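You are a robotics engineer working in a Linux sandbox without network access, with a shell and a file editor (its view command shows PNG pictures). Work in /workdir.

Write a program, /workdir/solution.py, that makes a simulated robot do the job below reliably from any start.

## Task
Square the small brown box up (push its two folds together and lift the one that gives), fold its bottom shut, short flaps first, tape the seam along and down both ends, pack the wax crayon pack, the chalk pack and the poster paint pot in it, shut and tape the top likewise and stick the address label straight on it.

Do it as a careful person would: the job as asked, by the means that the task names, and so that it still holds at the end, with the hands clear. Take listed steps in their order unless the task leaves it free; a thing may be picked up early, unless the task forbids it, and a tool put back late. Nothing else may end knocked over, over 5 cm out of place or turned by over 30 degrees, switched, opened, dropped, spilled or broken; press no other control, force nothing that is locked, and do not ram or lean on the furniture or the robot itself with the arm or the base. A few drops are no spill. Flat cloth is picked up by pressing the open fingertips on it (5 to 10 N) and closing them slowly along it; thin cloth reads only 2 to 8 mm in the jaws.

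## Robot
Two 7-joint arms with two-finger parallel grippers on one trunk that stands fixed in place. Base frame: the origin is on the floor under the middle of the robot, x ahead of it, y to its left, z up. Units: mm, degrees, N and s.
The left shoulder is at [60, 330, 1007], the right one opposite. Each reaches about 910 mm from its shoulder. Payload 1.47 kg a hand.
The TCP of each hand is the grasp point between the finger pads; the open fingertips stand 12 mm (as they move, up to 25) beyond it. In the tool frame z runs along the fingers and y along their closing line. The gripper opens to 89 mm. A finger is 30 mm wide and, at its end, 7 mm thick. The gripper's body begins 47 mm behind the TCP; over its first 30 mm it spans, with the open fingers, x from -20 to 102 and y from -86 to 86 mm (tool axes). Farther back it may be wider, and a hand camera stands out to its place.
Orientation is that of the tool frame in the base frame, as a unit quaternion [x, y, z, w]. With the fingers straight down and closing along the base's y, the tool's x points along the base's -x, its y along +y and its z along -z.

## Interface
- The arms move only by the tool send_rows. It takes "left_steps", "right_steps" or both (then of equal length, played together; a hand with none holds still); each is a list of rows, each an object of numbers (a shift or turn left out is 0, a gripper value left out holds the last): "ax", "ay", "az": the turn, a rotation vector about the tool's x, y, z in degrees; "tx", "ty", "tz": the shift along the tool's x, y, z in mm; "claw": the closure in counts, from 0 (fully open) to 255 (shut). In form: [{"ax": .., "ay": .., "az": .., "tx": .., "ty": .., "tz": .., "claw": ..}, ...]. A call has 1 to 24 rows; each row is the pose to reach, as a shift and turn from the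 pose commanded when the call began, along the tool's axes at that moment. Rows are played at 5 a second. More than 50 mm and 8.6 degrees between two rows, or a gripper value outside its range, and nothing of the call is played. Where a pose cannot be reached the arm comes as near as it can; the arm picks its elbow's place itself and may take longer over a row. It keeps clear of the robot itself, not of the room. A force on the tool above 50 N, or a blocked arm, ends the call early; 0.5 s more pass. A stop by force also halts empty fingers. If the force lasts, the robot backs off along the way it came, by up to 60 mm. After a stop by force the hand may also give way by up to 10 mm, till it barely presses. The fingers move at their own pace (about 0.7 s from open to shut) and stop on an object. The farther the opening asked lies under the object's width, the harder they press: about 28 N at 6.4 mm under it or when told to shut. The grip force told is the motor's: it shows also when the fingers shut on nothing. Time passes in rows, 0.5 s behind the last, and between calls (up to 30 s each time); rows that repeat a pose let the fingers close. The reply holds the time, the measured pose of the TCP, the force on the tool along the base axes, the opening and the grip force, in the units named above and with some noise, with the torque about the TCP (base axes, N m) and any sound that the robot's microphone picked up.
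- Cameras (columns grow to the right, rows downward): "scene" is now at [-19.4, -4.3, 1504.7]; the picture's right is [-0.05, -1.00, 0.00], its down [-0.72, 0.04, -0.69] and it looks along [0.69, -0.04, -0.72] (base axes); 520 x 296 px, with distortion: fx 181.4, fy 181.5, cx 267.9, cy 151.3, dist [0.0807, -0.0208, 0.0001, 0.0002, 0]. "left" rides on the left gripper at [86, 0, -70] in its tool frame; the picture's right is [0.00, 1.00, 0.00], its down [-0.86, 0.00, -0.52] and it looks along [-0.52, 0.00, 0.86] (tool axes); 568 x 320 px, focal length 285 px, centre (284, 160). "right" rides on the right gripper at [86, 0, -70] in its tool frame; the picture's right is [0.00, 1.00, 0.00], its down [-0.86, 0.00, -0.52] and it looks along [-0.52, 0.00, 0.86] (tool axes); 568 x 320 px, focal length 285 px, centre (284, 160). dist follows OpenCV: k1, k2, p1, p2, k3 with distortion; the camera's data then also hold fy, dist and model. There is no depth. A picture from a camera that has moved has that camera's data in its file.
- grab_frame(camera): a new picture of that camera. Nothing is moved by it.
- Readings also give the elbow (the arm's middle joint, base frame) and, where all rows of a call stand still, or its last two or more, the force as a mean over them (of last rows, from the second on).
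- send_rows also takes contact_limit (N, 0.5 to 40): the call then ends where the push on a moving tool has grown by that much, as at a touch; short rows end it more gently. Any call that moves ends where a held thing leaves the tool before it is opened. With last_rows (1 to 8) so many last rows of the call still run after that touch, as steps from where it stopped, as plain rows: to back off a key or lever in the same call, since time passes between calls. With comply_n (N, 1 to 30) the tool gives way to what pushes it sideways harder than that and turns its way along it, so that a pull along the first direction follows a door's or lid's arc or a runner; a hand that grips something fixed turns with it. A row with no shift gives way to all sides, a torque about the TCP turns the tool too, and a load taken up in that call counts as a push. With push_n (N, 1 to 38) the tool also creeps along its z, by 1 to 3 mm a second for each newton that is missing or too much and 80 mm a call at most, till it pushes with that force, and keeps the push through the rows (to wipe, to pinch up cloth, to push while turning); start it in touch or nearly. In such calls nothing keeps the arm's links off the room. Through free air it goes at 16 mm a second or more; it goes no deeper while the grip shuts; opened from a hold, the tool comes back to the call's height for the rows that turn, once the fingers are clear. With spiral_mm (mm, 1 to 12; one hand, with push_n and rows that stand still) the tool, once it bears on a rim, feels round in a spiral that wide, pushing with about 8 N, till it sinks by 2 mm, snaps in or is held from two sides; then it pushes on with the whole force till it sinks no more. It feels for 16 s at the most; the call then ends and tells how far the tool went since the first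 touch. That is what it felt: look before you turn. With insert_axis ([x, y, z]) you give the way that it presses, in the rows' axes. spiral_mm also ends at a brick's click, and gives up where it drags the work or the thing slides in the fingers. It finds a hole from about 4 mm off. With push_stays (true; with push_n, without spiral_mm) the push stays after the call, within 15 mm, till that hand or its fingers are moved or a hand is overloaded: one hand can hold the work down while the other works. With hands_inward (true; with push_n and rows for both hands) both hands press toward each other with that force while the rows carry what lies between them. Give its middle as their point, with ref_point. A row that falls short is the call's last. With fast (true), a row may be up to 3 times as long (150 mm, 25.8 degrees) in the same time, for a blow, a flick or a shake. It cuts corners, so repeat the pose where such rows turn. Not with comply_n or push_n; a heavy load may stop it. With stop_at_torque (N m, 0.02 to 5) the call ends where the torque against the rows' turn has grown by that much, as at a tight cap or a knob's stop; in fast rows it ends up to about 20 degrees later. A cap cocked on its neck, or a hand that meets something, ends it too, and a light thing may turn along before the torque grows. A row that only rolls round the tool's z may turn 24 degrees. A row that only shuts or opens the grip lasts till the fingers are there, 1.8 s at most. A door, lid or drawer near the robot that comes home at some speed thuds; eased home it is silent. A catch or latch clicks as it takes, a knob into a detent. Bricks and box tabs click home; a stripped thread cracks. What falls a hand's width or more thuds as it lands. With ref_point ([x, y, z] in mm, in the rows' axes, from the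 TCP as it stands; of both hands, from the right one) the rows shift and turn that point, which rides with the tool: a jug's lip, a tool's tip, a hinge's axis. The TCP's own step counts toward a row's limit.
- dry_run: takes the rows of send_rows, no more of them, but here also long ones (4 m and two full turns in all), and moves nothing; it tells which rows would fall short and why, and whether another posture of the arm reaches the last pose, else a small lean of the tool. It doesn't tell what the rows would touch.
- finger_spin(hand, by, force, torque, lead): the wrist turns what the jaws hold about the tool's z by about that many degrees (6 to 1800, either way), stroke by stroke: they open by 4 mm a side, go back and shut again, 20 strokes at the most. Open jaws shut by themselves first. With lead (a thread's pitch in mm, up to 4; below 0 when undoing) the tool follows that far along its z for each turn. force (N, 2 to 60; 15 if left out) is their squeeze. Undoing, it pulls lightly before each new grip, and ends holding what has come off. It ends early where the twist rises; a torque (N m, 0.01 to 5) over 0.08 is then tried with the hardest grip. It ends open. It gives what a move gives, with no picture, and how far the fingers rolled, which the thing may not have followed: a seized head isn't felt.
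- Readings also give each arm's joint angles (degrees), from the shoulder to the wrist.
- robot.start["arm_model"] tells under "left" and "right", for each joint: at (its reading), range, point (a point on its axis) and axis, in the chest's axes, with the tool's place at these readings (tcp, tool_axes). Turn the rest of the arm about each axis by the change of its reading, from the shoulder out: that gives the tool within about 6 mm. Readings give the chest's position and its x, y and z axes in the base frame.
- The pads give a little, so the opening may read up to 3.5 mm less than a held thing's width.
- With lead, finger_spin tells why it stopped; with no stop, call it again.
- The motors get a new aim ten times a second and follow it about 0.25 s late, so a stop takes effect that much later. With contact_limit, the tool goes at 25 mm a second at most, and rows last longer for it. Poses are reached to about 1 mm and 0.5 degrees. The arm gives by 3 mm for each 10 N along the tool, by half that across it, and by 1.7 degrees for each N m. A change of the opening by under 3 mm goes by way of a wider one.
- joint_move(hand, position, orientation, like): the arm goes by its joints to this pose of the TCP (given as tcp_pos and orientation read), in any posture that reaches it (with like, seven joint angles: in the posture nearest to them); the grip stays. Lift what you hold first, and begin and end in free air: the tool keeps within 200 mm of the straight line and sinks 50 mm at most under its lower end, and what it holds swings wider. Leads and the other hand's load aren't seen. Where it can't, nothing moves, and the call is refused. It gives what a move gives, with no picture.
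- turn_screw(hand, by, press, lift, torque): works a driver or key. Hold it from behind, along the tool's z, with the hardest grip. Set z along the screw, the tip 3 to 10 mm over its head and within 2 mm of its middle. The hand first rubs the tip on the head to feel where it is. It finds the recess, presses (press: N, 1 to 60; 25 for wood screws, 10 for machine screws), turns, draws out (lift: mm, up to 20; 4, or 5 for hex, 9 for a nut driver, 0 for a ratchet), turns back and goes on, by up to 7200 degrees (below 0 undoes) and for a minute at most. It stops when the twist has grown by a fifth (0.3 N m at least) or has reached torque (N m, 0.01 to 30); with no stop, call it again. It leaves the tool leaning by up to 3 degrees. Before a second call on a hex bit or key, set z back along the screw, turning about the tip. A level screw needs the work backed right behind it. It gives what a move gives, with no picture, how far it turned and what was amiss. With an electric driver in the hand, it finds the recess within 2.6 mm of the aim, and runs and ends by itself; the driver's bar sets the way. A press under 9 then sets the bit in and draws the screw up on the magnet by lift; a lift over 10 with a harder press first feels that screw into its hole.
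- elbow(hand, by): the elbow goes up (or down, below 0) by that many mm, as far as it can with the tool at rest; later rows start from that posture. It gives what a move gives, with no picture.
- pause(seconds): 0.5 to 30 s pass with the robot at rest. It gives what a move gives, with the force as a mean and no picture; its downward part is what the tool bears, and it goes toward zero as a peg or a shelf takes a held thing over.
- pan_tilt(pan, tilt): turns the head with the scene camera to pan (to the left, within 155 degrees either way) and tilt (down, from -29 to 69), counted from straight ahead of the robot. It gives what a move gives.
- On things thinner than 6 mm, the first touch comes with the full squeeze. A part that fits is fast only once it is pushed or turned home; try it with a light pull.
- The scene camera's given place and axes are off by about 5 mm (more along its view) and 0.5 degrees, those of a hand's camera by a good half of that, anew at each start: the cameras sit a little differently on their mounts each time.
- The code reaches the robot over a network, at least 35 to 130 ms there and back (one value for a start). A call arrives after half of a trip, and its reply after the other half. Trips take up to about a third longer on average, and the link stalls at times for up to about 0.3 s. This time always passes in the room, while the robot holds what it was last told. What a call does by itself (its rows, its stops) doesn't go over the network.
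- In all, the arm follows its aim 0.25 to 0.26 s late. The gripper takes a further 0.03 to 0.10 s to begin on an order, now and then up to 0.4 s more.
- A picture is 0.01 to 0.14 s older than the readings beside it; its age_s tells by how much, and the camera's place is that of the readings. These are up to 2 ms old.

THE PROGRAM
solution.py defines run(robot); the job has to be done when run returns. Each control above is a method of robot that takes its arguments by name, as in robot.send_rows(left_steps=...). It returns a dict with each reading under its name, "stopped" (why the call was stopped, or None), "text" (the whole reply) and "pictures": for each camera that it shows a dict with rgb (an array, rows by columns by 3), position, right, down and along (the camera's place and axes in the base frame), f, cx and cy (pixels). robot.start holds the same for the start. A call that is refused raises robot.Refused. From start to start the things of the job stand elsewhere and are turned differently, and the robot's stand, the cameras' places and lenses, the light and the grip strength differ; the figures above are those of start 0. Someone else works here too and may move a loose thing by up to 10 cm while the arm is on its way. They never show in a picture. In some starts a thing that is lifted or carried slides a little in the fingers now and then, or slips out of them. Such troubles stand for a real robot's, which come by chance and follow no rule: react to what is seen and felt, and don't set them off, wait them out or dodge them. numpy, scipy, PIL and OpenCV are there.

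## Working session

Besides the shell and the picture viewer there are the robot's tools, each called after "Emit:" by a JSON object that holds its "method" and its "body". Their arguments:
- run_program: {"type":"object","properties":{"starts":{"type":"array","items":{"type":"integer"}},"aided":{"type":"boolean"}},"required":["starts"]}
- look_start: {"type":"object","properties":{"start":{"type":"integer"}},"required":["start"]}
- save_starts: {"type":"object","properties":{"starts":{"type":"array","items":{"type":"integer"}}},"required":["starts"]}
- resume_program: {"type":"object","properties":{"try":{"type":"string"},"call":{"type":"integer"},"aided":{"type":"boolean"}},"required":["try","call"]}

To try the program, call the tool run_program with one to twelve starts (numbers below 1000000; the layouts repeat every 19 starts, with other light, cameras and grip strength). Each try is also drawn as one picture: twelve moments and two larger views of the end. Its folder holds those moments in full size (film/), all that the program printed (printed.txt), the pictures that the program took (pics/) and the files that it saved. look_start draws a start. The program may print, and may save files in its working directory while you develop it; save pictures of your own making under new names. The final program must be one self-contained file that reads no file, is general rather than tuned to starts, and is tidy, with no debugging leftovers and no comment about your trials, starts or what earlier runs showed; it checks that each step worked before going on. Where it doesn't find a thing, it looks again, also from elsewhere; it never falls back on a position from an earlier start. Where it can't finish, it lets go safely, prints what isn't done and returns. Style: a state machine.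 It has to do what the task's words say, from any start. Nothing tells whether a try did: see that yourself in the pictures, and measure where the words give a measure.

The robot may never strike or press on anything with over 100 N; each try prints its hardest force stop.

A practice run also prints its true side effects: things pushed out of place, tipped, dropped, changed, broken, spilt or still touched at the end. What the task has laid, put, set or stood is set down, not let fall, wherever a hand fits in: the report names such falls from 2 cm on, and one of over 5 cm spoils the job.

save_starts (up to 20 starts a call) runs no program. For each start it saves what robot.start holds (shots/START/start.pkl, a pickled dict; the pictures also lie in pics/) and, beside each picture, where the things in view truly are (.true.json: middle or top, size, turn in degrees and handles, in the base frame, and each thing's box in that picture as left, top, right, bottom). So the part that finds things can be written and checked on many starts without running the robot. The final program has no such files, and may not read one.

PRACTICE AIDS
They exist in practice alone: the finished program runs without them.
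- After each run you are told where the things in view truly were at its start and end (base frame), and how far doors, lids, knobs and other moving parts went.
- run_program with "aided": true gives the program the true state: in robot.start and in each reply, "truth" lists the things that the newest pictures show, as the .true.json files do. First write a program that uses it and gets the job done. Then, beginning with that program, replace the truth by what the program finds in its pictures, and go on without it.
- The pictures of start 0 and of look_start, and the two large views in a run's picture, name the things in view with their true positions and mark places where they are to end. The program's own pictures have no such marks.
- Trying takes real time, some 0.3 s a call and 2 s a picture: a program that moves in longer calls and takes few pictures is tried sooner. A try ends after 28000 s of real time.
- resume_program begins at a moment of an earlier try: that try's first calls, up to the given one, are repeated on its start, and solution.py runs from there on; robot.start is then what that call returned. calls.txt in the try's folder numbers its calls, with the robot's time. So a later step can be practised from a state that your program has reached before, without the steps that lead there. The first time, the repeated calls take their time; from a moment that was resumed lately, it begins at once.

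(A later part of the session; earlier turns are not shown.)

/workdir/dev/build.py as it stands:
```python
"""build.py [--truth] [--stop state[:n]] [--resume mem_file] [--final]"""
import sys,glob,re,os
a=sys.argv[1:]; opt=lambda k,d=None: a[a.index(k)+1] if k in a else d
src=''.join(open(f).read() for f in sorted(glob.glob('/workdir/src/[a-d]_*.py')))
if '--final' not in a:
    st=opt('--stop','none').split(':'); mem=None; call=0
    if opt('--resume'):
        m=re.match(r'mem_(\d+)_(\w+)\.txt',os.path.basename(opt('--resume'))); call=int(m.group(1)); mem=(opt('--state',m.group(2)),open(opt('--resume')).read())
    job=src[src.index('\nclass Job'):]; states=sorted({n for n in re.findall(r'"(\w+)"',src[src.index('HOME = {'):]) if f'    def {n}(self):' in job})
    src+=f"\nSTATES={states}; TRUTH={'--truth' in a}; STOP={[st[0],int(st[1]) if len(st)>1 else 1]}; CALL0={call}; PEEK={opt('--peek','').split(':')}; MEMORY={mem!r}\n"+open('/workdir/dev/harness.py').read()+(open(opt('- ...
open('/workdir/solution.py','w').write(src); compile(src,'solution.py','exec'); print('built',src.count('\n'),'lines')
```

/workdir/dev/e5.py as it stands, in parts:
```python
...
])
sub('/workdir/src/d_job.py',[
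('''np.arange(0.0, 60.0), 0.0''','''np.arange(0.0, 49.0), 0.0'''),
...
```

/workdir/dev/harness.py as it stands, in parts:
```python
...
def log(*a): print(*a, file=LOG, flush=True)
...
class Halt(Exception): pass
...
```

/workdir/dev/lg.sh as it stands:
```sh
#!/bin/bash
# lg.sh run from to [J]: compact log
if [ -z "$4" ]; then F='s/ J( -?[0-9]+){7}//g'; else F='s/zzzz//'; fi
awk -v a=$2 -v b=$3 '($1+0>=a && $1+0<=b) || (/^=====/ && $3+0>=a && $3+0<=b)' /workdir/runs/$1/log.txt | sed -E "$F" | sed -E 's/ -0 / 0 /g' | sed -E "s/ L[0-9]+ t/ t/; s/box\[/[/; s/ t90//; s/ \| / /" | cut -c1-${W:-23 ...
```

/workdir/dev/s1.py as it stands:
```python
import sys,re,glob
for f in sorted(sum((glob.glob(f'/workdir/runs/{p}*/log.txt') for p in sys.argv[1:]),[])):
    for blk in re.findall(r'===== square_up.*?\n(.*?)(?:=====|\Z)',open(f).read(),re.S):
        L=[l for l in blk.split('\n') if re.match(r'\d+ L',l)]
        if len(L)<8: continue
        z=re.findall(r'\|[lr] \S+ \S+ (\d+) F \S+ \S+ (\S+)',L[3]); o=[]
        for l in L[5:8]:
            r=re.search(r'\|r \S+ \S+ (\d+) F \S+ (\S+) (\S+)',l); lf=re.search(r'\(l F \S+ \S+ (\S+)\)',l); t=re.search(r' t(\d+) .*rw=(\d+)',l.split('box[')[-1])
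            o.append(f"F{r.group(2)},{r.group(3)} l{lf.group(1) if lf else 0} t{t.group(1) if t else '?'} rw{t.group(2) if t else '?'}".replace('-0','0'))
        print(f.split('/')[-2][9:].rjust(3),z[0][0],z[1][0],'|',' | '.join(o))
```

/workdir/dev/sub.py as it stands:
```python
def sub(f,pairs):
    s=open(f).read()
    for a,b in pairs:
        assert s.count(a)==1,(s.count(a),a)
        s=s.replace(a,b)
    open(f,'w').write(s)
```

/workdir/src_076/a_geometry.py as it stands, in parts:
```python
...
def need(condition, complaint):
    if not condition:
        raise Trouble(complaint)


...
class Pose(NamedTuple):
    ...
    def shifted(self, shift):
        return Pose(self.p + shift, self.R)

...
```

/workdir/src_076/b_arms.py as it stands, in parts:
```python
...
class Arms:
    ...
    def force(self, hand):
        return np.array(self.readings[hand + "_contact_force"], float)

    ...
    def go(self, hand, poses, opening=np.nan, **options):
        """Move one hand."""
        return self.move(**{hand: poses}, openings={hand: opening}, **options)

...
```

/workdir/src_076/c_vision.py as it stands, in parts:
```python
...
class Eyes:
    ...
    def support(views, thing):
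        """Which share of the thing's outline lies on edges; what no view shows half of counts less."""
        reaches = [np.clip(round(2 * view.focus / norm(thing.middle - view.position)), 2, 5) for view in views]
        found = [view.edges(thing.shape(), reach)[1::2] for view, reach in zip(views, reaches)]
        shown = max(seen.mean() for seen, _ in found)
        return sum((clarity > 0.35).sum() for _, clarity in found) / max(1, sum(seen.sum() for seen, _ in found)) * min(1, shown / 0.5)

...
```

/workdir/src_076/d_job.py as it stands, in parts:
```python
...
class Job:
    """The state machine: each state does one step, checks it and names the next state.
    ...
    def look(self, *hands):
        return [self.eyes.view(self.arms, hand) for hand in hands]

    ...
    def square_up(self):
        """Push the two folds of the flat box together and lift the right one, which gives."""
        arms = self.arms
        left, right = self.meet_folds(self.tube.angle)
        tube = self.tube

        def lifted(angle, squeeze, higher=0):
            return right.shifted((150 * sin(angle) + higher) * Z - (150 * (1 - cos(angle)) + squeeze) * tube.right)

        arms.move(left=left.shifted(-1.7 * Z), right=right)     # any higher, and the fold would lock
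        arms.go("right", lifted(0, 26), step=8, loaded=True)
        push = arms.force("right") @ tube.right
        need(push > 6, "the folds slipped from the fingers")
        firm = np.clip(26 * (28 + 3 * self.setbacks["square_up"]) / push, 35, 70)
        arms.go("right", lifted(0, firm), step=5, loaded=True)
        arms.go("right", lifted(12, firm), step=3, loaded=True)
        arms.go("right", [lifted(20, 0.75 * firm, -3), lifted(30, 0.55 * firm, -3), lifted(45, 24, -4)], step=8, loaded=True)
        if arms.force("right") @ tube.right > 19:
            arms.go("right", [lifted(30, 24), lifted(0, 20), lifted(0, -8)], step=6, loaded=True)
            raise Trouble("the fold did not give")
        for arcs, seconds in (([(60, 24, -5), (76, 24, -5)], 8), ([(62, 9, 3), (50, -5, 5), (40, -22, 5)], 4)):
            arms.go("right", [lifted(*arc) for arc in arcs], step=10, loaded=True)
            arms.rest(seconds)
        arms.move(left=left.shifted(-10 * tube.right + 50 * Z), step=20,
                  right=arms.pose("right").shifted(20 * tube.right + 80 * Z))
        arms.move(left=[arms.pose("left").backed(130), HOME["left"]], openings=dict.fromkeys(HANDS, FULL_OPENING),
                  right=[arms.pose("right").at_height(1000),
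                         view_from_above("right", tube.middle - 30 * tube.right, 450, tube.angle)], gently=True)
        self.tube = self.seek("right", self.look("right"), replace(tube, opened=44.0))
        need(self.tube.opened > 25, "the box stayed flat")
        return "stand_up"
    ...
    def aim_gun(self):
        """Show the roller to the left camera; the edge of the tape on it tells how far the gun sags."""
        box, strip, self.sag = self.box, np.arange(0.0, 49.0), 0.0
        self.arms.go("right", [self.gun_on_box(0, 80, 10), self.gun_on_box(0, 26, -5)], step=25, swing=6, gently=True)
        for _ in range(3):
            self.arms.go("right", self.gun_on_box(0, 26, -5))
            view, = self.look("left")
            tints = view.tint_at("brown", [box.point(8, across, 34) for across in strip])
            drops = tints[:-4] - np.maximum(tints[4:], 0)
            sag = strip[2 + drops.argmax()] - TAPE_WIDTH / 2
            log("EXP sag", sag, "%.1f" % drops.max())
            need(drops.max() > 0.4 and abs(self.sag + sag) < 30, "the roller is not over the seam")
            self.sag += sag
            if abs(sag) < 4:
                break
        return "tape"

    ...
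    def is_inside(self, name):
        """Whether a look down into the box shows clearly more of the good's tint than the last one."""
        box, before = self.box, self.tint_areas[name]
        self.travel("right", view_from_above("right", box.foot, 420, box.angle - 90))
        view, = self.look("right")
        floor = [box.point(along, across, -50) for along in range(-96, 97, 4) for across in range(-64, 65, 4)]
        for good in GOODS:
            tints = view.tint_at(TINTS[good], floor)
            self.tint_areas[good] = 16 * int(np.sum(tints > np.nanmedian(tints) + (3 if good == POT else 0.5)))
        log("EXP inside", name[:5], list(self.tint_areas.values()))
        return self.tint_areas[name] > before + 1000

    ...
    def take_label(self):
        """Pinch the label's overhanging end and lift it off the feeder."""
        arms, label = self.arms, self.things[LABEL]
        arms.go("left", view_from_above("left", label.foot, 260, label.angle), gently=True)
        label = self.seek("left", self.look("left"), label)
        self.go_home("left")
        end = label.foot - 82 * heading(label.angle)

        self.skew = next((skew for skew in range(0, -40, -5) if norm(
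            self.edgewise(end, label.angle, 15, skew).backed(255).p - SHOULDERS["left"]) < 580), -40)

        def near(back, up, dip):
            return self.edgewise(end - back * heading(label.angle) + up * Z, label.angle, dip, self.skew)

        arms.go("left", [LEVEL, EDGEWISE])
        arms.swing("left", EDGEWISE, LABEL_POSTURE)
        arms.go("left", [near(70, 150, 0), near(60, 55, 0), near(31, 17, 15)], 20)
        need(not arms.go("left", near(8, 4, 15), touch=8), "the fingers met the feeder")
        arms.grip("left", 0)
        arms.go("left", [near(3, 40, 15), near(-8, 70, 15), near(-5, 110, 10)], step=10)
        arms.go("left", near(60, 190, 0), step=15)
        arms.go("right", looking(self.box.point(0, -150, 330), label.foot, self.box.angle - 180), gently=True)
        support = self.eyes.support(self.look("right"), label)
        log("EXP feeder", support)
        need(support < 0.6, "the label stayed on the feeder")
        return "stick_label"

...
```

```bash
cd /workdir && cat > /tmp/e.py <<'EOF'
import sys; sys.path.insert(0,'dev')
from sub import sub
sub('src/d_job.py',[
('''            log("EXP sag", sag, "%.1f" % drops.max())
''',''),
('''        log("EXP inside", name[:5], list(self.tint_areas.values()))
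''',''),
('''        support = self.eyes.support(self.look("right"), label)
        log("EXP feeder", support)
        need(support < 0.6, "the label stayed on the feeder")
''','''        need(self.eyes.support(self.look("right"), label) < 0.6, "the label stayed on the feeder")
'''),
('''        arms.go("right", [lifted(20, 0.75 * firm, -3), lifted(30, 0.55 * firm, -3), lifted(45, 24, -4)], step=8, loaded=True)
        if arms.force("right") @ tube.right > 19:
''','''        arc = [lifted(20, 0.75 * firm, -3), lifted(30, 0.55 * firm, -3), lifted(45, 24, -4)]
        if arms.go("right", arc, step=8, loaded=True, touch=13) or arms.force("right") @ tube.right > 19:
'''),
('''        for arcs, seconds in (([(60, 24, -5), (76, 24, -5)], 8), ([(62, 9, 3), (50, -5, 5), (40, -22, 5)], 4)):
            arms.go("right", [lifted(*arc) for arc in arcs], step=10, loaded=True)
''','''        for stages, seconds in (([(60, 24, -5), (76, 24, -5)], 8), ([(62, 9, 3), (50, -5, 5), (40, -22, 5)], 4)):
            arms.go("right", [lifted(*stage) for stage in stages], step=10, loaded=True)
'''),
])
EOF
dev/py /tmp/e.py && dev/py dev/build.py --stop stand_up
```

```text
built 1938 lines
```

Emit:
{"method": "run_program", "body": {"starts": [149,140,133,152], "aided": true}}

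```text
start 149: the program ran to its end; ended at 101 s after 42 calls; force stops 0; side effects: none; picture: runs/078_start149/film.png
truly, at the start (base frame, mm): small brown box middle [673.0, -185.0, 734.0], turned -90.0 degrees; wax crayon pack middle [598.0, 2.0, 741.0], turned -87.0 degrees; small brown box inside top [628.0, -185.0, 810.0], turned -90.0 degrees; chalk pack middle [593.0, 90.0, 748.0], turned -94.0 degrees; poster paint pot middle [687.0, 173.0, 758.0], turned -54.0 degrees; address label middle [803.0, 40.0, 805.0], turned -90.0 degrees; small brown box front bottom flap middle [584.0, -185.0, 734.0], turned to 0.0 degrees (shut 90.0, open 0.0); small brown box left bottom flap middle [588.0, -150.0, 740.0], turned to 0.0 degrees (shut 90.0, open 0.0); small brown box back bottom flap middle [584.0, -335.0, 743.0], turned to 0.0 degrees (shut 90.0, open 0.0); small brown box left wall middle [673.0, -150.0, 740.0], turned to 2.0 degrees (shut 90.0, open 0.0); small brown box back wall middle [673.0, -335.0, 743.0], turned to 178.0 degrees (shut 90.0, open 0.0); small brown box left top flap middle [758.0, -150.0, 740.0], turned to 0.0 degrees (shut 90.0, open 0.0); small brown box front top flap middle [762.0, -185.0, 734.0], turned to 0.0 degrees (shut 90.0, open 0.0); small brown box back top flap middle [762.0, -335.0, 743.0], turned to 0.0 degrees (shut 90.0, open 0.0)
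truly, at the end (base frame, mm): small brown box middle [679.0, -202.0, 734.0], turned -92.0 degrees; wax crayon pack middle [598.0, 2.0, 741.0], turned -87.0 degrees; small brown box inside top [634.0, -201.0, 810.0], turned -92.0 degrees; chalk pack middle [593.0, 90.0, 748.0], turned -94.0 degrees; poster paint pot middle [687.0, 173.0, 758.0], turned -54.0 degrees; address label middle [803.0, 40.0, 805.0], turned -90.0 degrees; small brown box back wall middle [676.0, -292.0, 858.0], turned to 126.9 degrees (shut 90.0, open 0.0); small brown box back bottom flap middle [587.0, -289.0, 858.0], turned to 0.0 degrees (shut 90.0, open 0.0); small brown box back top flap middle [764.0, -295.0, 858.0], turned to 0.0 degrees (shut 90.0, open 0.0); small brown box left bottom flap middle [596.0, -133.0, 797.0], turned to 0.0 degrees (shut 90.0, open 0.0); small brown box left wall middle [681.0, -136.0, 797.0], turned to 53.1 degrees (shut 90.0, open 0.0); small brown box right bottom flap middle [588.0, -355.0, 794.0], turned to -0.0 degrees (shut 90.0, open 0.0); small brown box left top flap middle [766.0, -139.0, 797.0], turned to 0.0 degrees (shut 90.0, open 0.0); small brown box front bottom flap middle [590.0, -199.0, 734.0], turned to 0.2 degrees (shut 90.0, open 0.0); small brown box front top flap middle [768.0, -205.0, 734.0], turned to 0.1 degrees (shut 90.0, open 0.0); small yellow t-shirt middle [731.0, 560.0, 737.0]
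truly, parts that move: small brown box front bottom flap turns from 90 (shut) to 0 (open) degrees: 0 at the start, 0 to 0.2 on the way, 0.2 at the end; small brown box left bottom flap turns from 90 (shut) to 0 (open) degrees: 0 at the start, 0 to 0 on the way, 0 at the end; small brown box back bottom flap turns from 90 (shut) to 0 (open) degrees: 0 at the start, 0 to 0 on the way, 0 at the end; small brown box left wall turns from 90 (shut) to 0 (open) degrees: 2 at the start, 2 to 104 on the way, 53.1 at the end; small brown box back wall turns from 90 (shut) to 0 (open) degrees: 178 at the start, 76 to 178 on the way, 126.9 at the end; small brown box left top flap turns from 90 (shut) to 0 (open) degrees: 0 at the start, 0 to 0 on the way, 0 at the end; small brown box front top flap turns from 90 (shut) to 0 (open) degrees: 0 at the start, 0 to 0.1 on the way, 0.1 at the end; small brown box back top flap turns from 90 (shut) to 0 (open) degrees: 0 at the start, 0 to 0 on the way, 0 at the end
HALT stand_up 42

start 140: the program ran to its end; ended at 114 s after 50 calls; force stops 0; side effects: none; picture: runs/078_start140/film.png
truly, at the start (base frame, mm): wax crayon pack middle [692.0, 10.0, 741.0], turned -84.0 degrees; small brown box inside top [620.0, -199.0, 810.0], turned -80.0 degrees; chalk pack middle [654.0, 100.0, 748.0], turned 76.0 degrees; poster paint pot middle [763.0, 204.0, 758.0], turned 111.0 degrees; address label middle [875.0, 45.0, 805.0], turned -94.0 degrees; small brown box back bottom flap middle [603.0, -355.0, 743.0], turned to 0.0 degrees (shut 90.0, open 0.0); small brown box front bottom flap middle [577.0, -207.0, 734.0], turned to 0.0 degrees (shut 90.0, open 0.0); small brown box left bottom flap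 middle [575.0, -172.0, 740.0], turned to 0.0 degrees (shut 90.0, open 0.0); small brown box back wall middle [690.0, -339.0, 743.0], turned to 178.0 degrees (shut 90.0, open 0.0); small brown box left wall middle [658.0, -157.0, 740.0], turned to 2.0 degrees (shut 90.0, open 0.0); small brown box back top flap middle [778.0, -324.0, 743.0], turned to 0.0 degrees (shut 90.0, open 0.0); small brown box front top flap middle [752.0, -176.0, 734.0], turned to 0.0 degrees (shut 90.0, open 0.0); small brown box left top flap middle [742.0, -142.0, 740.0], turned to 0.0 degrees (shut 90.0, open 0.0); small yellow t-shirt middle [781.0, 560.0, 737.0]
truly, at the end (base frame, mm): small brown box middle [716.0, -202.0, 734.0], turned -94.0 degrees; wax crayon pack middle [692.0, 10.0, 741.0], turned -84.0 degrees; small brown box inside top [672.0, -199.0, 810.0], turned -94.0 degrees; chalk pack middle [654.0, 100.0, 748.0], turned 76.0 degrees; poster paint pot middle [763.0, 204.0, 758.0], turned 111.0 degrees; address label middle [875.0, 45.0, 805.0], turned -94.0 degrees; small brown box back wall middle [710.0, -294.0, 856.0], turned to 127.8 degrees (shut 90.0, open 0.0); small brown box back bottom flap middle [621.0, -287.0, 856.0], turned to 0.0 degrees (shut 90.0, open 0.0); small brown box back top flap middle [798.0, -300.0, 856.0], turned to 0.0 degrees (shut 90.0, open 0.0); small brown box left wall middle [721.0, -137.0, 796.0], turned to 52.2 degrees (shut 90.0, open 0.0); small brown box left bottom flap middle [636.0, -131.0, 796.0], turned to 0.0 degrees (shut 90.0, open 0.0); small brown box right bottom flap middle [620.0, -353.0, 794.0], turned to -0.0 degrees (shut 90.0, open 0.0); small brown box left top flap middle [806.0, -143.0, 796.0], turned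 to 0.0 degrees (shut 90.0, open 0.0); small brown box front bottom flap middle [628.0, -196.0, 734.0], turned to 0.1 degrees (shut 90.0, open 0.0); small brown box front top flap middle [805.0, -209.0, 734.0], turned to 0.1 degrees (shut 90.0, open 0.0); small yellow t-shirt middle [781.0, 560.0, 737.0]
truly, parts that move: small brown box back bottom flap turns from 90 (shut) to 0 (open) degrees: 0 at the start, 0 to 0 on the way, 0 at the end; small brown box front bottom flap turns from 90 (shut) to 0 (open) degrees: 0 at the start, 0 to 0.1 on the way, 0.1 at the end; small brown box left bottom flap turns from 90 (shut) to 0 (open) degrees: 0 at the start, 0 to 0 on the way, 0 at the end; small brown box back wall turns from 90 (shut) to 0 (open) degrees: 178 at the start, 76.8 to 178 on the way, 127.8 at the end; small brown box left wall turns from 90 (shut) to 0 (open) degrees: 2 at the start, 2 to 103.2 on the way, 52.2 at the end; small brown box back top flap turns from 90 (shut) to 0 (open) degrees: 0 at the start, 0 to 0 on the way, 0 at the end; small brown box front top flap turns from 90 (shut) to 0 (open) degrees: 0 at the start, 0 to 0.1 on the way, 0.1 at the end; small brown box left top flap turns from 90 (shut) to 0 (open) degrees: 0 at the start, 0 to 0 on the way, 0 at the end
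HALT stand_up 50

start 133: the program ran to its end; ended at 99 s after 42 calls; force stops 0; side effects: none; picture: runs/078_start133/film.png
truly, at the start (base frame, mm): wax crayon pack middle [578.0, 16.0, 741.0], turned -89.0 degrees; small brown box inside top [649.0, -185.0, 810.0], turned -94.0 degrees; chalk pack middle [627.0, 155.0, 748.0], turned 70.0 degrees; poster paint pot middle [742.0, 216.0, 758.0], turned -159.0 degrees; address label middle [848.0, 35.0, 805.0], turned -92.0 degrees; small brown box front bottom flap middle [605.0, -181.0, 734.0], turned to 0.0 degrees (shut 90.0, open 0.0); small brown box left bottom flap middle [611.0, -147.0, 740.0], turned to 0.0 degrees (shut 90.0, open 0.0); small brown box back bottom flap middle [593.0, -331.0, 743.0], turned to 0.0 degrees (shut 90.0, open 0.0); small brown box left wall middle [696.0, -153.0, 740.0], turned to 2.0 degrees (shut 90.0, open 0.0); small brown box back wall middle [682.0, -338.0, 743.0], turned to 178.0 degrees (shut 90.0, open 0.0)
truly, at the end (base frame, mm): small brown box middle [692.0, -203.0, 734.0], turned -95.0 degrees; wax crayon pack middle [578.0, 16.0, 741.0], turned -89.0 degrees; small brown box inside top [648.0, -200.0, 810.0], turned -95.0 degrees; chalk pack middle [627.0, 155.0, 748.0], turned 70.0 degrees; poster paint pot middle [742.0, 216.0, 758.0], turned -159.0 degrees; address label middle [848.0, 35.0, 805.0], turned -92.0 degrees; small brown box back wall middle [684.0, -294.0, 857.0], turned to 127.3 degrees (shut 90.0, open 0.0); small brown box back bottom flap middle [596.0, -286.0, 857.0], turned to 0.0 degrees (shut 90.0, open 0.0); small brown box back top flap middle [773.0, -302.0, 857.0], turned to 0.0 degrees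 (shut 90.0, open 0.0); small brown box left wall middle [698.0, -138.0, 797.0], turned to 52.7 degrees (shut 90.0, open 0.0); small brown box left bottom flap middle [613.0, -130.0, 797.0], turned to 0.0 degrees (shut 90.0, open 0.0); small brown box right bottom flap middle [594.0, -352.0, 794.0], turned to -0.0 degrees (shut 90.0, open 0.0); small brown box left top flap middle [783.0, -145.0, 797.0], turned to 0.0 degrees (shut 90.0, open 0.0); small brown box front bottom flap middle [604.0, -196.0, 734.0], turned to 0.2 degrees (shut 90.0, open 0.0); small brown box front top flap middle [781.0, -211.0, 734.0], turned to 0.1 degrees (shut 90.0, open 0.0); small yellow t-shirt middle [731.0, 560.0, 737.0]
truly, parts that move: small brown box front bottom flap turns from 90 (shut) to 0 (open) degrees: 0 at the start, 0 to 0.2 on the way, 0.2 at the end; small brown box left bottom flap turns from 90 (shut) to 0 (open) degrees: 0 at the start, 0 to 0 on the way, 0 at the end; small brown box back bottom flap turns from 90 (shut) to 0 (open) degrees: 0 at the start, 0 to 0 on the way, 0 at the end; small brown box left wall turns from 90 (shut) to 0 (open) degrees: 2 at the start, 2 to 104.3 on the way, 52.7 at the end; small brown box back wall turns from 90 (shut) to 0 (open) degrees: 178 at the start, 75.7 to 178 on the way, 127.3 at the end; small brown box back top flap turns from 90 (shut) to 0 (open) degrees: 0 at the start, 0 to 0 on the way, 0 at the end; small brown box front top flap turns from 90 (shut) to 0 (open) degrees: 0 at the start, 0 to 0.1 on the way, 0.1 at the end; small brown box left top flap turns from 90 (shut) to 0 (open) degrees: 0 at the start, 0 to 0 on the way, 0 at the end
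HALT stand_up 42

start 152: the program ran to its end; ended at 99 s after 42 calls; force stops 0; side effects: none; picture: runs/078_start152/film.png
truly, at the start (base frame, mm): small brown box middle [693.0, -188.0, 734.0], turned -94.0 degrees; wax crayon pack middle [578.0, 16.0, 741.0], turned -89.0 degrees; small brown box inside top [649.0, -185.0, 810.0], turned -94.0 degrees; chalk pack middle [627.0, 155.0, 748.0], turned 70.0 degrees; poster paint pot middle [742.0, 216.0, 758.0], turned -159.0 degrees; address label middle [848.0, 35.0, 805.0], turned -92.0 degrees; small brown box front bottom flap middle [605.0, -181.0, 734.0], turned to 0.0 degrees (shut 90.0, open 0.0); small brown box left bottom flap middle [611.0, -147.0, 740.0], turned to 0.0 degrees (shut 90.0, open 0.0); small brown box back bottom flap middle [593.0, -331.0, 743.0], turned to 0.0 degrees (shut 90.0, open 0.0); small brown box left wall middle [696.0, -153.0, 740.0], turned to 2.0 degrees (shut 90.0, open 0.0); small brown box back wall middle [682.0, -338.0, 743.0], turned to 178.0 degrees (shut 90.0, open 0.0)
truly, at the end (base frame, mm): small brown box middle [692.0, -207.0, 734.0], turned -95.0 degrees; wax crayon pack middle [578.0, 16.0, 741.0], turned -89.0 degrees; small brown box inside top [647.0, -203.0, 810.0], turned -95.0 degrees; chalk pack middle [627.0, 155.0, 748.0], turned 70.0 degrees; poster paint pot middle [742.0, 216.0, 758.0], turned -159.0 degrees; address label middle [848.0, 35.0, 805.0], turned -92.0 degrees; small brown box back wall middle [684.0, -299.0, 856.0], turned to 128.2 degrees (shut 90.0, open 0.0); small brown box back bottom flap middle [595.0, -291.0, 856.0], turned to 0.0 degrees (shut 90.0, open 0.0); small brown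 box back top flap middle [772.0, -307.0, 856.0], turned to 0.0 degrees (shut 90.0, open 0.0); small brown box left wall middle [698.0, -142.0, 796.0], turned to 51.8 degrees (shut 90.0, open 0.0); small brown box left bottom flap middle [613.0, -134.0, 796.0], turned to 0.0 degrees (shut 90.0, open 0.0); small brown box right bottom flap middle [593.0, -356.0, 793.0], turned to -0.0 degrees (shut 90.0, open 0.0); small brown box left top flap middle [782.0, -149.0, 796.0], turned to 0.0 degrees (shut 90.0, open 0.0); small brown box front bottom flap middle [603.0, -199.0, 734.0], turned to 0.2 degrees (shut 90.0, open 0.0); small brown box front top flap middle [780.0, -215.0, 734.0], turned to 0.1 degrees (shut 90.0, open 0.0); small yellow t-shirt middle [731.0, 560.0, 737.0]
truly, parts that move: small brown box front bottom flap turns from 90 (shut) to 0 (open) degrees: 0 at the start, 0 to 0.2 on the way, 0.2 at the end; small brown box left bottom flap turns from 90 (shut) to 0 (open) degrees: 0 at the start, 0 to 0 on the way, 0 at the end; small brown box back bottom flap turns from 90 (shut) to 0 (open) degrees: 0 at the start, 0 to 0 on the way, 0 at the end; small brown box left wall turns from 90 (shut) to 0 (open) degrees: 2 at the start, 2 to 102.9 on the way, 51.8 at the end; small brown box back wall turns from 90 (shut) to 0 (open) degrees: 178 at the start, 77.1 to 178 on the way, 128.2 at the end; small brown box back top flap turns from 90 (shut) to 0 (open) degrees: 0 at the start, 0 to 0 on the way, 0 at the end; small brown box front top flap turns from 90 (shut) to 0 (open) degrees: 0 at the start, 0 to 0.1 on the way, 0.1 at the end; small brown box left top flap turns from 90 (shut) to 0 (open) degrees: 0 at the start, 0 to 0 on the way, 0 at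 the end
HALT stand_up 42
```

```bash
cd /workdir && dev/py dev/s1.py 078 && ls runs/078_start149/mem* && cat > dev/x2.py <<'EOF'

_meet = Job.meet_folds
def meet(self, angle):
    left, right = _meet(self, angle)
    if self.setbacks["square_up"] == 0: return left.shifted(5 * Z), right.shifted(-3 * Z)
    return left, right
Job.meet_folds = meet
EOF
dev/py dev/build.py --resume runs/078_start149/mem_026_square_up.txt --stop stand_up --extra dev/x2.py
```

```text
133 763 766 | F-29,0 l5 t0 rw3 | F-26,4 l4 t0 rw16 | F-7,4 l0 t0 rw49
140 761 764 | F-30,1 l5 t0 rw2 | F-27,6 l5 t0 rw16 | F-5,2 l1 t0 rw47
149 762 765 | F-29,0 l5 t0 rw2 | F-26,5 l4 t0 rw16 | F-3,0 l2 t0 rw46
152 762 766 | F-27,1 l4 t0 rw2 | F-26,4 l4 t0 rw16 | F-6,4 l1 t0 rw49
runs/078_start149/mem_000_survey.txt
runs/078_start149/mem_023_face_box.txt
runs/078_start149/mem_026_square_up.txt
built 1945 lines
```

Emit:
{"method": "resume_program", "body": {"try": "078_start149", "call": 26, "aided": true}}

```text
start 149: the program ran to its end; ended at 143 s after 41 calls; force stops 0; side effects: none; picture: runs/079_start149/film.png
truly, at the start (base frame, mm): small brown box middle [673.0, -185.0, 734.0], turned -90.0 degrees; wax crayon pack middle [598.0, 2.0, 741.0], turned -87.0 degrees; small brown box inside top [628.0, -185.0, 810.0], turned -90.0 degrees; chalk pack middle [593.0, 90.0, 748.0], turned -94.0 degrees; poster paint pot middle [687.0, 173.0, 758.0], turned -54.0 degrees; address label middle [803.0, 40.0, 805.0], turned -90.0 degrees; small brown box front bottom flap middle [584.0, -185.0, 734.0], turned to 0.0 degrees (shut 90.0, open 0.0); small brown box left bottom flap middle [588.0, -150.0, 740.0], turned to 0.0 degrees (shut 90.0, open 0.0); small brown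 box back bottom flap middle [584.0, -335.0, 743.0], turned to 0.0 degrees (shut 90.0, open 0.0); small brown box left wall middle [673.0, -150.0, 740.0], turned to 2.0 degrees (shut 90.0, open 0.0); small brown box back wall middle [673.0, -335.0, 743.0], turned to 178.0 degrees (shut 90.0, open 0.0); small brown box left top flap middle [758.0, -150.0, 740.0], turned to 0.0 degrees (shut 90.0, open 0.0); small brown box front top flap middle [762.0, -185.0, 734.0], turned to 0.0 degrees (shut 90.0, open 0.0); small brown box back top flap middle [762.0, -335.0, 743.0], turned to 0.0 degrees (shut 90.0, open 0.0)
truly, at the end (base frame, mm): small brown box middle [681.0, -177.0, 734.0], turned -93.0 degrees; wax crayon pack middle [600.0, 12.0, 741.0], turned -91.0 degrees; small brown box inside top [637.0, -175.0, 810.0], turned -93.0 degrees; chalk pack middle [593.0, 90.0, 748.0], turned -94.0 degrees; poster paint pot middle [687.0, 173.0, 758.0], turned -54.0 degrees; address label middle [803.0, 40.0, 805.0], turned -90.0 degrees; small brown box back wall middle [676.0, -268.0, 857.0], turned to 127.3 degrees (shut 90.0, open 0.0); small brown box back bottom flap middle [588.0, -263.0, 857.0], turned to 0.0 degrees (shut 90.0, open 0.0); small brown box back top flap middle [765.0, -272.0, 857.0], turned to 0.0 degrees (shut 90.0, open 0.0); small brown box left wall middle [685.0, -111.0, 797.0], turned to 52.7 degrees (shut 90.0, open 0.0); small brown box left bottom flap middle [600.0, -106.0, 797.0], turned to 0.0 degrees (shut 90.0, open 0.0); small brown box right bottom flap middle [588.0, -329.0, 794.0], turned to -0.0 degrees (shut 90.0, open 0.0); small brown box left top flap middle [770.0, -115.0, 797.0], turned to 0.0 degrees (shut 90.0, open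 0.0); small brown box front bottom flap middle [593.0, -172.0, 734.0], turned to 0.2 degrees (shut 90.0, open 0.0); small brown box front top flap middle [770.0, -182.0, 734.0], turned to 0.1 degrees (shut 90.0, open 0.0); small yellow t-shirt middle [731.0, 560.0, 737.0]
truly, parts that move: small brown box front bottom flap turns from 90 (shut) to 0 (open) degrees: 0 at the start, 0 to 0.2 on the way, 0.2 at the end; small brown box left bottom flap turns from 90 (shut) to 0 (open) degrees: 0 at the start, 0 to 0 on the way, 0 at the end; small brown box back bottom flap turns from 90 (shut) to 0 (open) degrees: 0 at the start, 0 to 0 on the way, 0 at the end; small brown box left wall turns from 90 (shut) to 0 (open) degrees: 2 at the start, 2 to 104.7 on the way, 52.7 at the end; small brown box back wall turns from 90 (shut) to 0 (open) degrees: 178 at the start, 75.3 to 178 on the way, 127.3 at the end; small brown box left top flap turns from 90 (shut) to 0 (open) degrees: 0 at the start, 0 to 0 on the way, 0 at the end; small brown box front top flap turns from 90 (shut) to 0 (open) degrees: 0 at the start, 0 to 0.1 on the way, 0.1 at the end; small brown box back top flap turns from 90 (shut) to 0 (open) degrees: 0 at the start, 0 to 0 on the way, 0 at the end
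@31 square_up: the folds slipped from the fingers
HALT stand_up 67
```

```bash
cd /workdir && sed -i 's/left.shifted(5 \* Z), right.shifted(-3 \* Z)/left.shifted(2 * Z), right/' dev/x2.py && dev/py dev/build.py --resume runs/078_start149/mem_026_square_up.txt --stop face_box --extra dev/x2.py
```

```text
built 1945 lines
```

```bash
cd /workdir && cat >> dev/x2.py <<'EOF'
def _halt(self): raise Halt()
Job.stand_up = _halt
EOF
dev/py dev/build.py --resume runs/078_start149/mem_026_square_up.txt --stop face_box --extra dev/x2.py
```

```text
built 1947 lines
```

Emit:
{"method": "resume_program", "body": {"try": "078_start149", "call": 26, "aided": true}}

```text
start 149: the program ran to its end; ended at 113 s after 27 calls; force stops 0; side effects: none; picture: runs/080_start149/film.png
truly, at the start (base frame, mm): small brown box middle [673.0, -185.0, 734.0], turned -90.0 degrees; wax crayon pack middle [598.0, 2.0, 741.0], turned -87.0 degrees; small brown box inside top [628.0, -185.0, 810.0], turned -90.0 degrees; chalk pack middle [593.0, 90.0, 748.0], turned -94.0 degrees; poster paint pot middle [687.0, 173.0, 758.0], turned -54.0 degrees; address label middle [803.0, 40.0, 805.0], turned -90.0 degrees; small brown box front bottom flap middle [584.0, -185.0, 734.0], turned to 0.0 degrees (shut 90.0, open 0.0); small brown box left bottom flap middle [588.0, -150.0, 740.0], turned to 0.0 degrees (shut 90.0, open 0.0); small brown box back bottom flap middle [584.0, -335.0, 743.0], turned to 0.0 degrees (shut 90.0, open 0.0); small brown box left wall middle [673.0, -150.0, 740.0], turned to 2.0 degrees (shut 90.0, open 0.0); small brown box back wall middle [673.0, -335.0, 743.0], turned to 178.0 degrees (shut 90.0, open 0.0); small brown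 box left top flap middle [758.0, -150.0, 740.0], turned to 0.0 degrees (shut 90.0, open 0.0); small brown box front top flap middle [762.0, -185.0, 734.0], turned to 0.0 degrees (shut 90.0, open 0.0); small brown box back top flap middle [762.0, -335.0, 743.0], turned to 0.0 degrees (shut 90.0, open 0.0)
truly, at the end (base frame, mm): small brown box middle [673.0, -192.0, 734.0], turned -90.0 degrees; wax crayon pack middle [598.0, 2.0, 741.0], turned -87.0 degrees; small brown box inside top [628.0, -192.0, 810.0], turned -90.0 degrees; chalk pack middle [593.0, 90.0, 748.0], turned -94.0 degrees; poster paint pot middle [687.0, 173.0, 758.0], turned -54.0 degrees; address label middle [803.0, 40.0, 805.0], turned -90.0 degrees; small brown box back bottom flap middle [584.0, -342.0, 749.0], turned to 0.0 degrees (shut 90.0, open 0.0); small brown box back wall middle [673.0, -342.0, 749.0], turned to 175.6 degrees (shut 90.0, open 0.0); small brown box back top flap middle [762.0, -342.0, 749.0], turned to 0.0 degrees (shut 90.0, open 0.0); red tape gun middle [707.0, -551.0, 759.0], turned 10.0 degrees; small yellow t-shirt middle [731.0, 560.0, 737.0]; small brown box front bottom flap middle [584.0, -192.0, 734.0], turned to 0.4 degrees (shut 90.0, open 0.0)
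truly, parts that move: small brown box front bottom flap turns from 90 (shut) to 0 (open) degrees: 0 at the start, 0 to 0.5 on the way, 0.4 at the end; small brown box left bottom flap turns from 90 (shut) to 0 (open) degrees: 0 at the start, -0.1 to 0 on the way, -0.1 at the end; small brown box back bottom flap turns from 90 (shut) to 0 (open) degrees: 0 at the start, 0 to 0 on the way, 0 at the end; small brown box left wall turns from 90 (shut) to 0 (open) degrees: 2 at the start, 2 to 4.4 on the way, 4.4 at the end; small brown box back wall turns from 90 (shut) to 0 (open) degrees: 178 at the start, 175.6 to 178 on the way, 175.6 at the end; small brown box left top flap turns from 90 (shut) to 0 (open) degrees: 0 at the start, 0 to 0 on the way, 0 at the end; small brown box front top flap turns from 90 (shut) to 0 (open) degrees: 0 at the start, 0 to 0.1 on the way, 0.1 at the end; small brown box back top flap turns from 90 (shut) to 0 (open) degrees: 0 at the start, 0 to 0 on the way, 0 at the end
@36 square_up: the fold did not give
HALT face_box 53
```

```bash
cd /workdir && W=150 dev/lg.sh 080_start149 27 45
```

```text
27 t57 |l 667 -54 829 F 0 0 -0 w0 |r 642 -476 830 F 1 0 -1 w0 [673 -185 734] y-90 t0 rw=2
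28 t60 |l 666 -51 764 F -1 0 0 w0 |r 642 -477 765 F 0 0 -0 w0 [673 -185 734] y-90 t0 rw=2
29 t61 |l 667 -66 764 F -1 -1 -1 w0 |r 641 -461 766 F 0 0 0 w0 [673 -186 734] y-90 t0 rw=2
30 t62 |l 667 -65 764 F 0 0 0 w0 |r 642 -461 766 F 0 0 0 w0 [673 -186 734] y-90 t0 rw=2
31 t63 |r 642 -448 766 F -1 -11 1 w0 |(l F 1 11 1) [676 -173 734] y-91 t0 rw=2
32 t66 |r 639 -426 767 F -2 -32 0 w0 |(l F 2 28 6) [680 -153 734] y-92 t0 rw=2
33 t68 |r 640 -422 800 F -3 -30 3 w0 |(l F 3 29 5) [681 -151 743] y-92 t5 rw=2
34 t72 |r 642 -413 874 F -2 -20 6 w0 |(l F 2 25 4) [680 -153 765] y-92 t17 rw=2
35 t78 |r 641 -459 766 F 0 -2 1 w0 |(l F 1 3 1) [673 -184 734] y-90 t0 rw=3
36 t78 |r 641 -470 766 F 1 0 1 w0 [673 -187 734] y-90 t0 rw=4
37 LOOK v037_square_up_l [673 -187 734] y-90 t0 rw=4
38 LOOK v038_square_up_r [673 -187 734] y-90 t0 rw=4
===== find_box 38
39 t80 |r 641 -470 765 F 0 0 0 w12 [673 -187 734] y-90 t0 rw=4
40 t84 |r 631 -472 1090 F 0 0 -1 w12 [673 -187 734] y-90 t0 rw=4
41 t86 |r 480 -470 1070 F 0 0 1 w12 [673 -187 734] y-90 t0 rw=4
42 t87 |l 667 -65 764 F 0 1 0 w12 [673 -192 734] y-90 t0 rw=4
43 t92 |l 637 -52 1089 F 0 0 -1 w12 [673 -192 734] y-90 t0 rw=4
44 t94 |l 590 329 1060 F 0 0 0 w12 [673 -192 734] y-90 t0 rw=4
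45 t98 |l 559 62 1096 F 1 -1 0 w88 |r 623 -400 1125 F 0 0 0 w89 [673 -192 734] y-90 t0 rw=4
```

```bash
cd /workdir && cat > /tmp/e.py <<'EOF'
import sys; sys.path.insert(0,'dev')
from sub import sub
sub('src/d_job.py',[
('@ tube.right > 19:','@ tube.right > 15:'),
('left.shifted(-1.7 * Z), right=right)','left.shifted(-2.5 * Z), right=right)'),
])
EOF
dev/py /tmp/e.py && dev/py dev/build.py --final && grep -n "log(\|EXP\|Dev\." solution.py; python3 -m pyflakes solution.py 2>&1 | head; awk '{ if (length($0)>130) c++ } END {print c, "lines >130"}' solution.py; cat > /tmp/unused.py <<'EOF'
import ast,re
s=open('/workdir/solution.py').read(); t=ast.parse(s)
names=set()
for n in ast.walk(t):
    if isinstance(n,(ast.FunctionDef,ast.ClassDef)): names.add(n.name)
    if isinstance(n,ast.Name) and isinstance(n.ctx,ast.Store): names.add(n.id)
    if isinstance(n,ast.Attribute) and isinstance(n.ctx,ast.Store): names.add(n.attr)
print([n for n in names if len(re.findall(r'\b'+n+r'\b',s))<2])
EOF
dev/py /tmp/unused.py
```

```text
built 1832 lines
666:            "white": lambda: np.log(rgb.min(axis=-1) + 4) / 0.3}[tint]()
python3.13: No module named pyflakes
6 lines >130
[]
```

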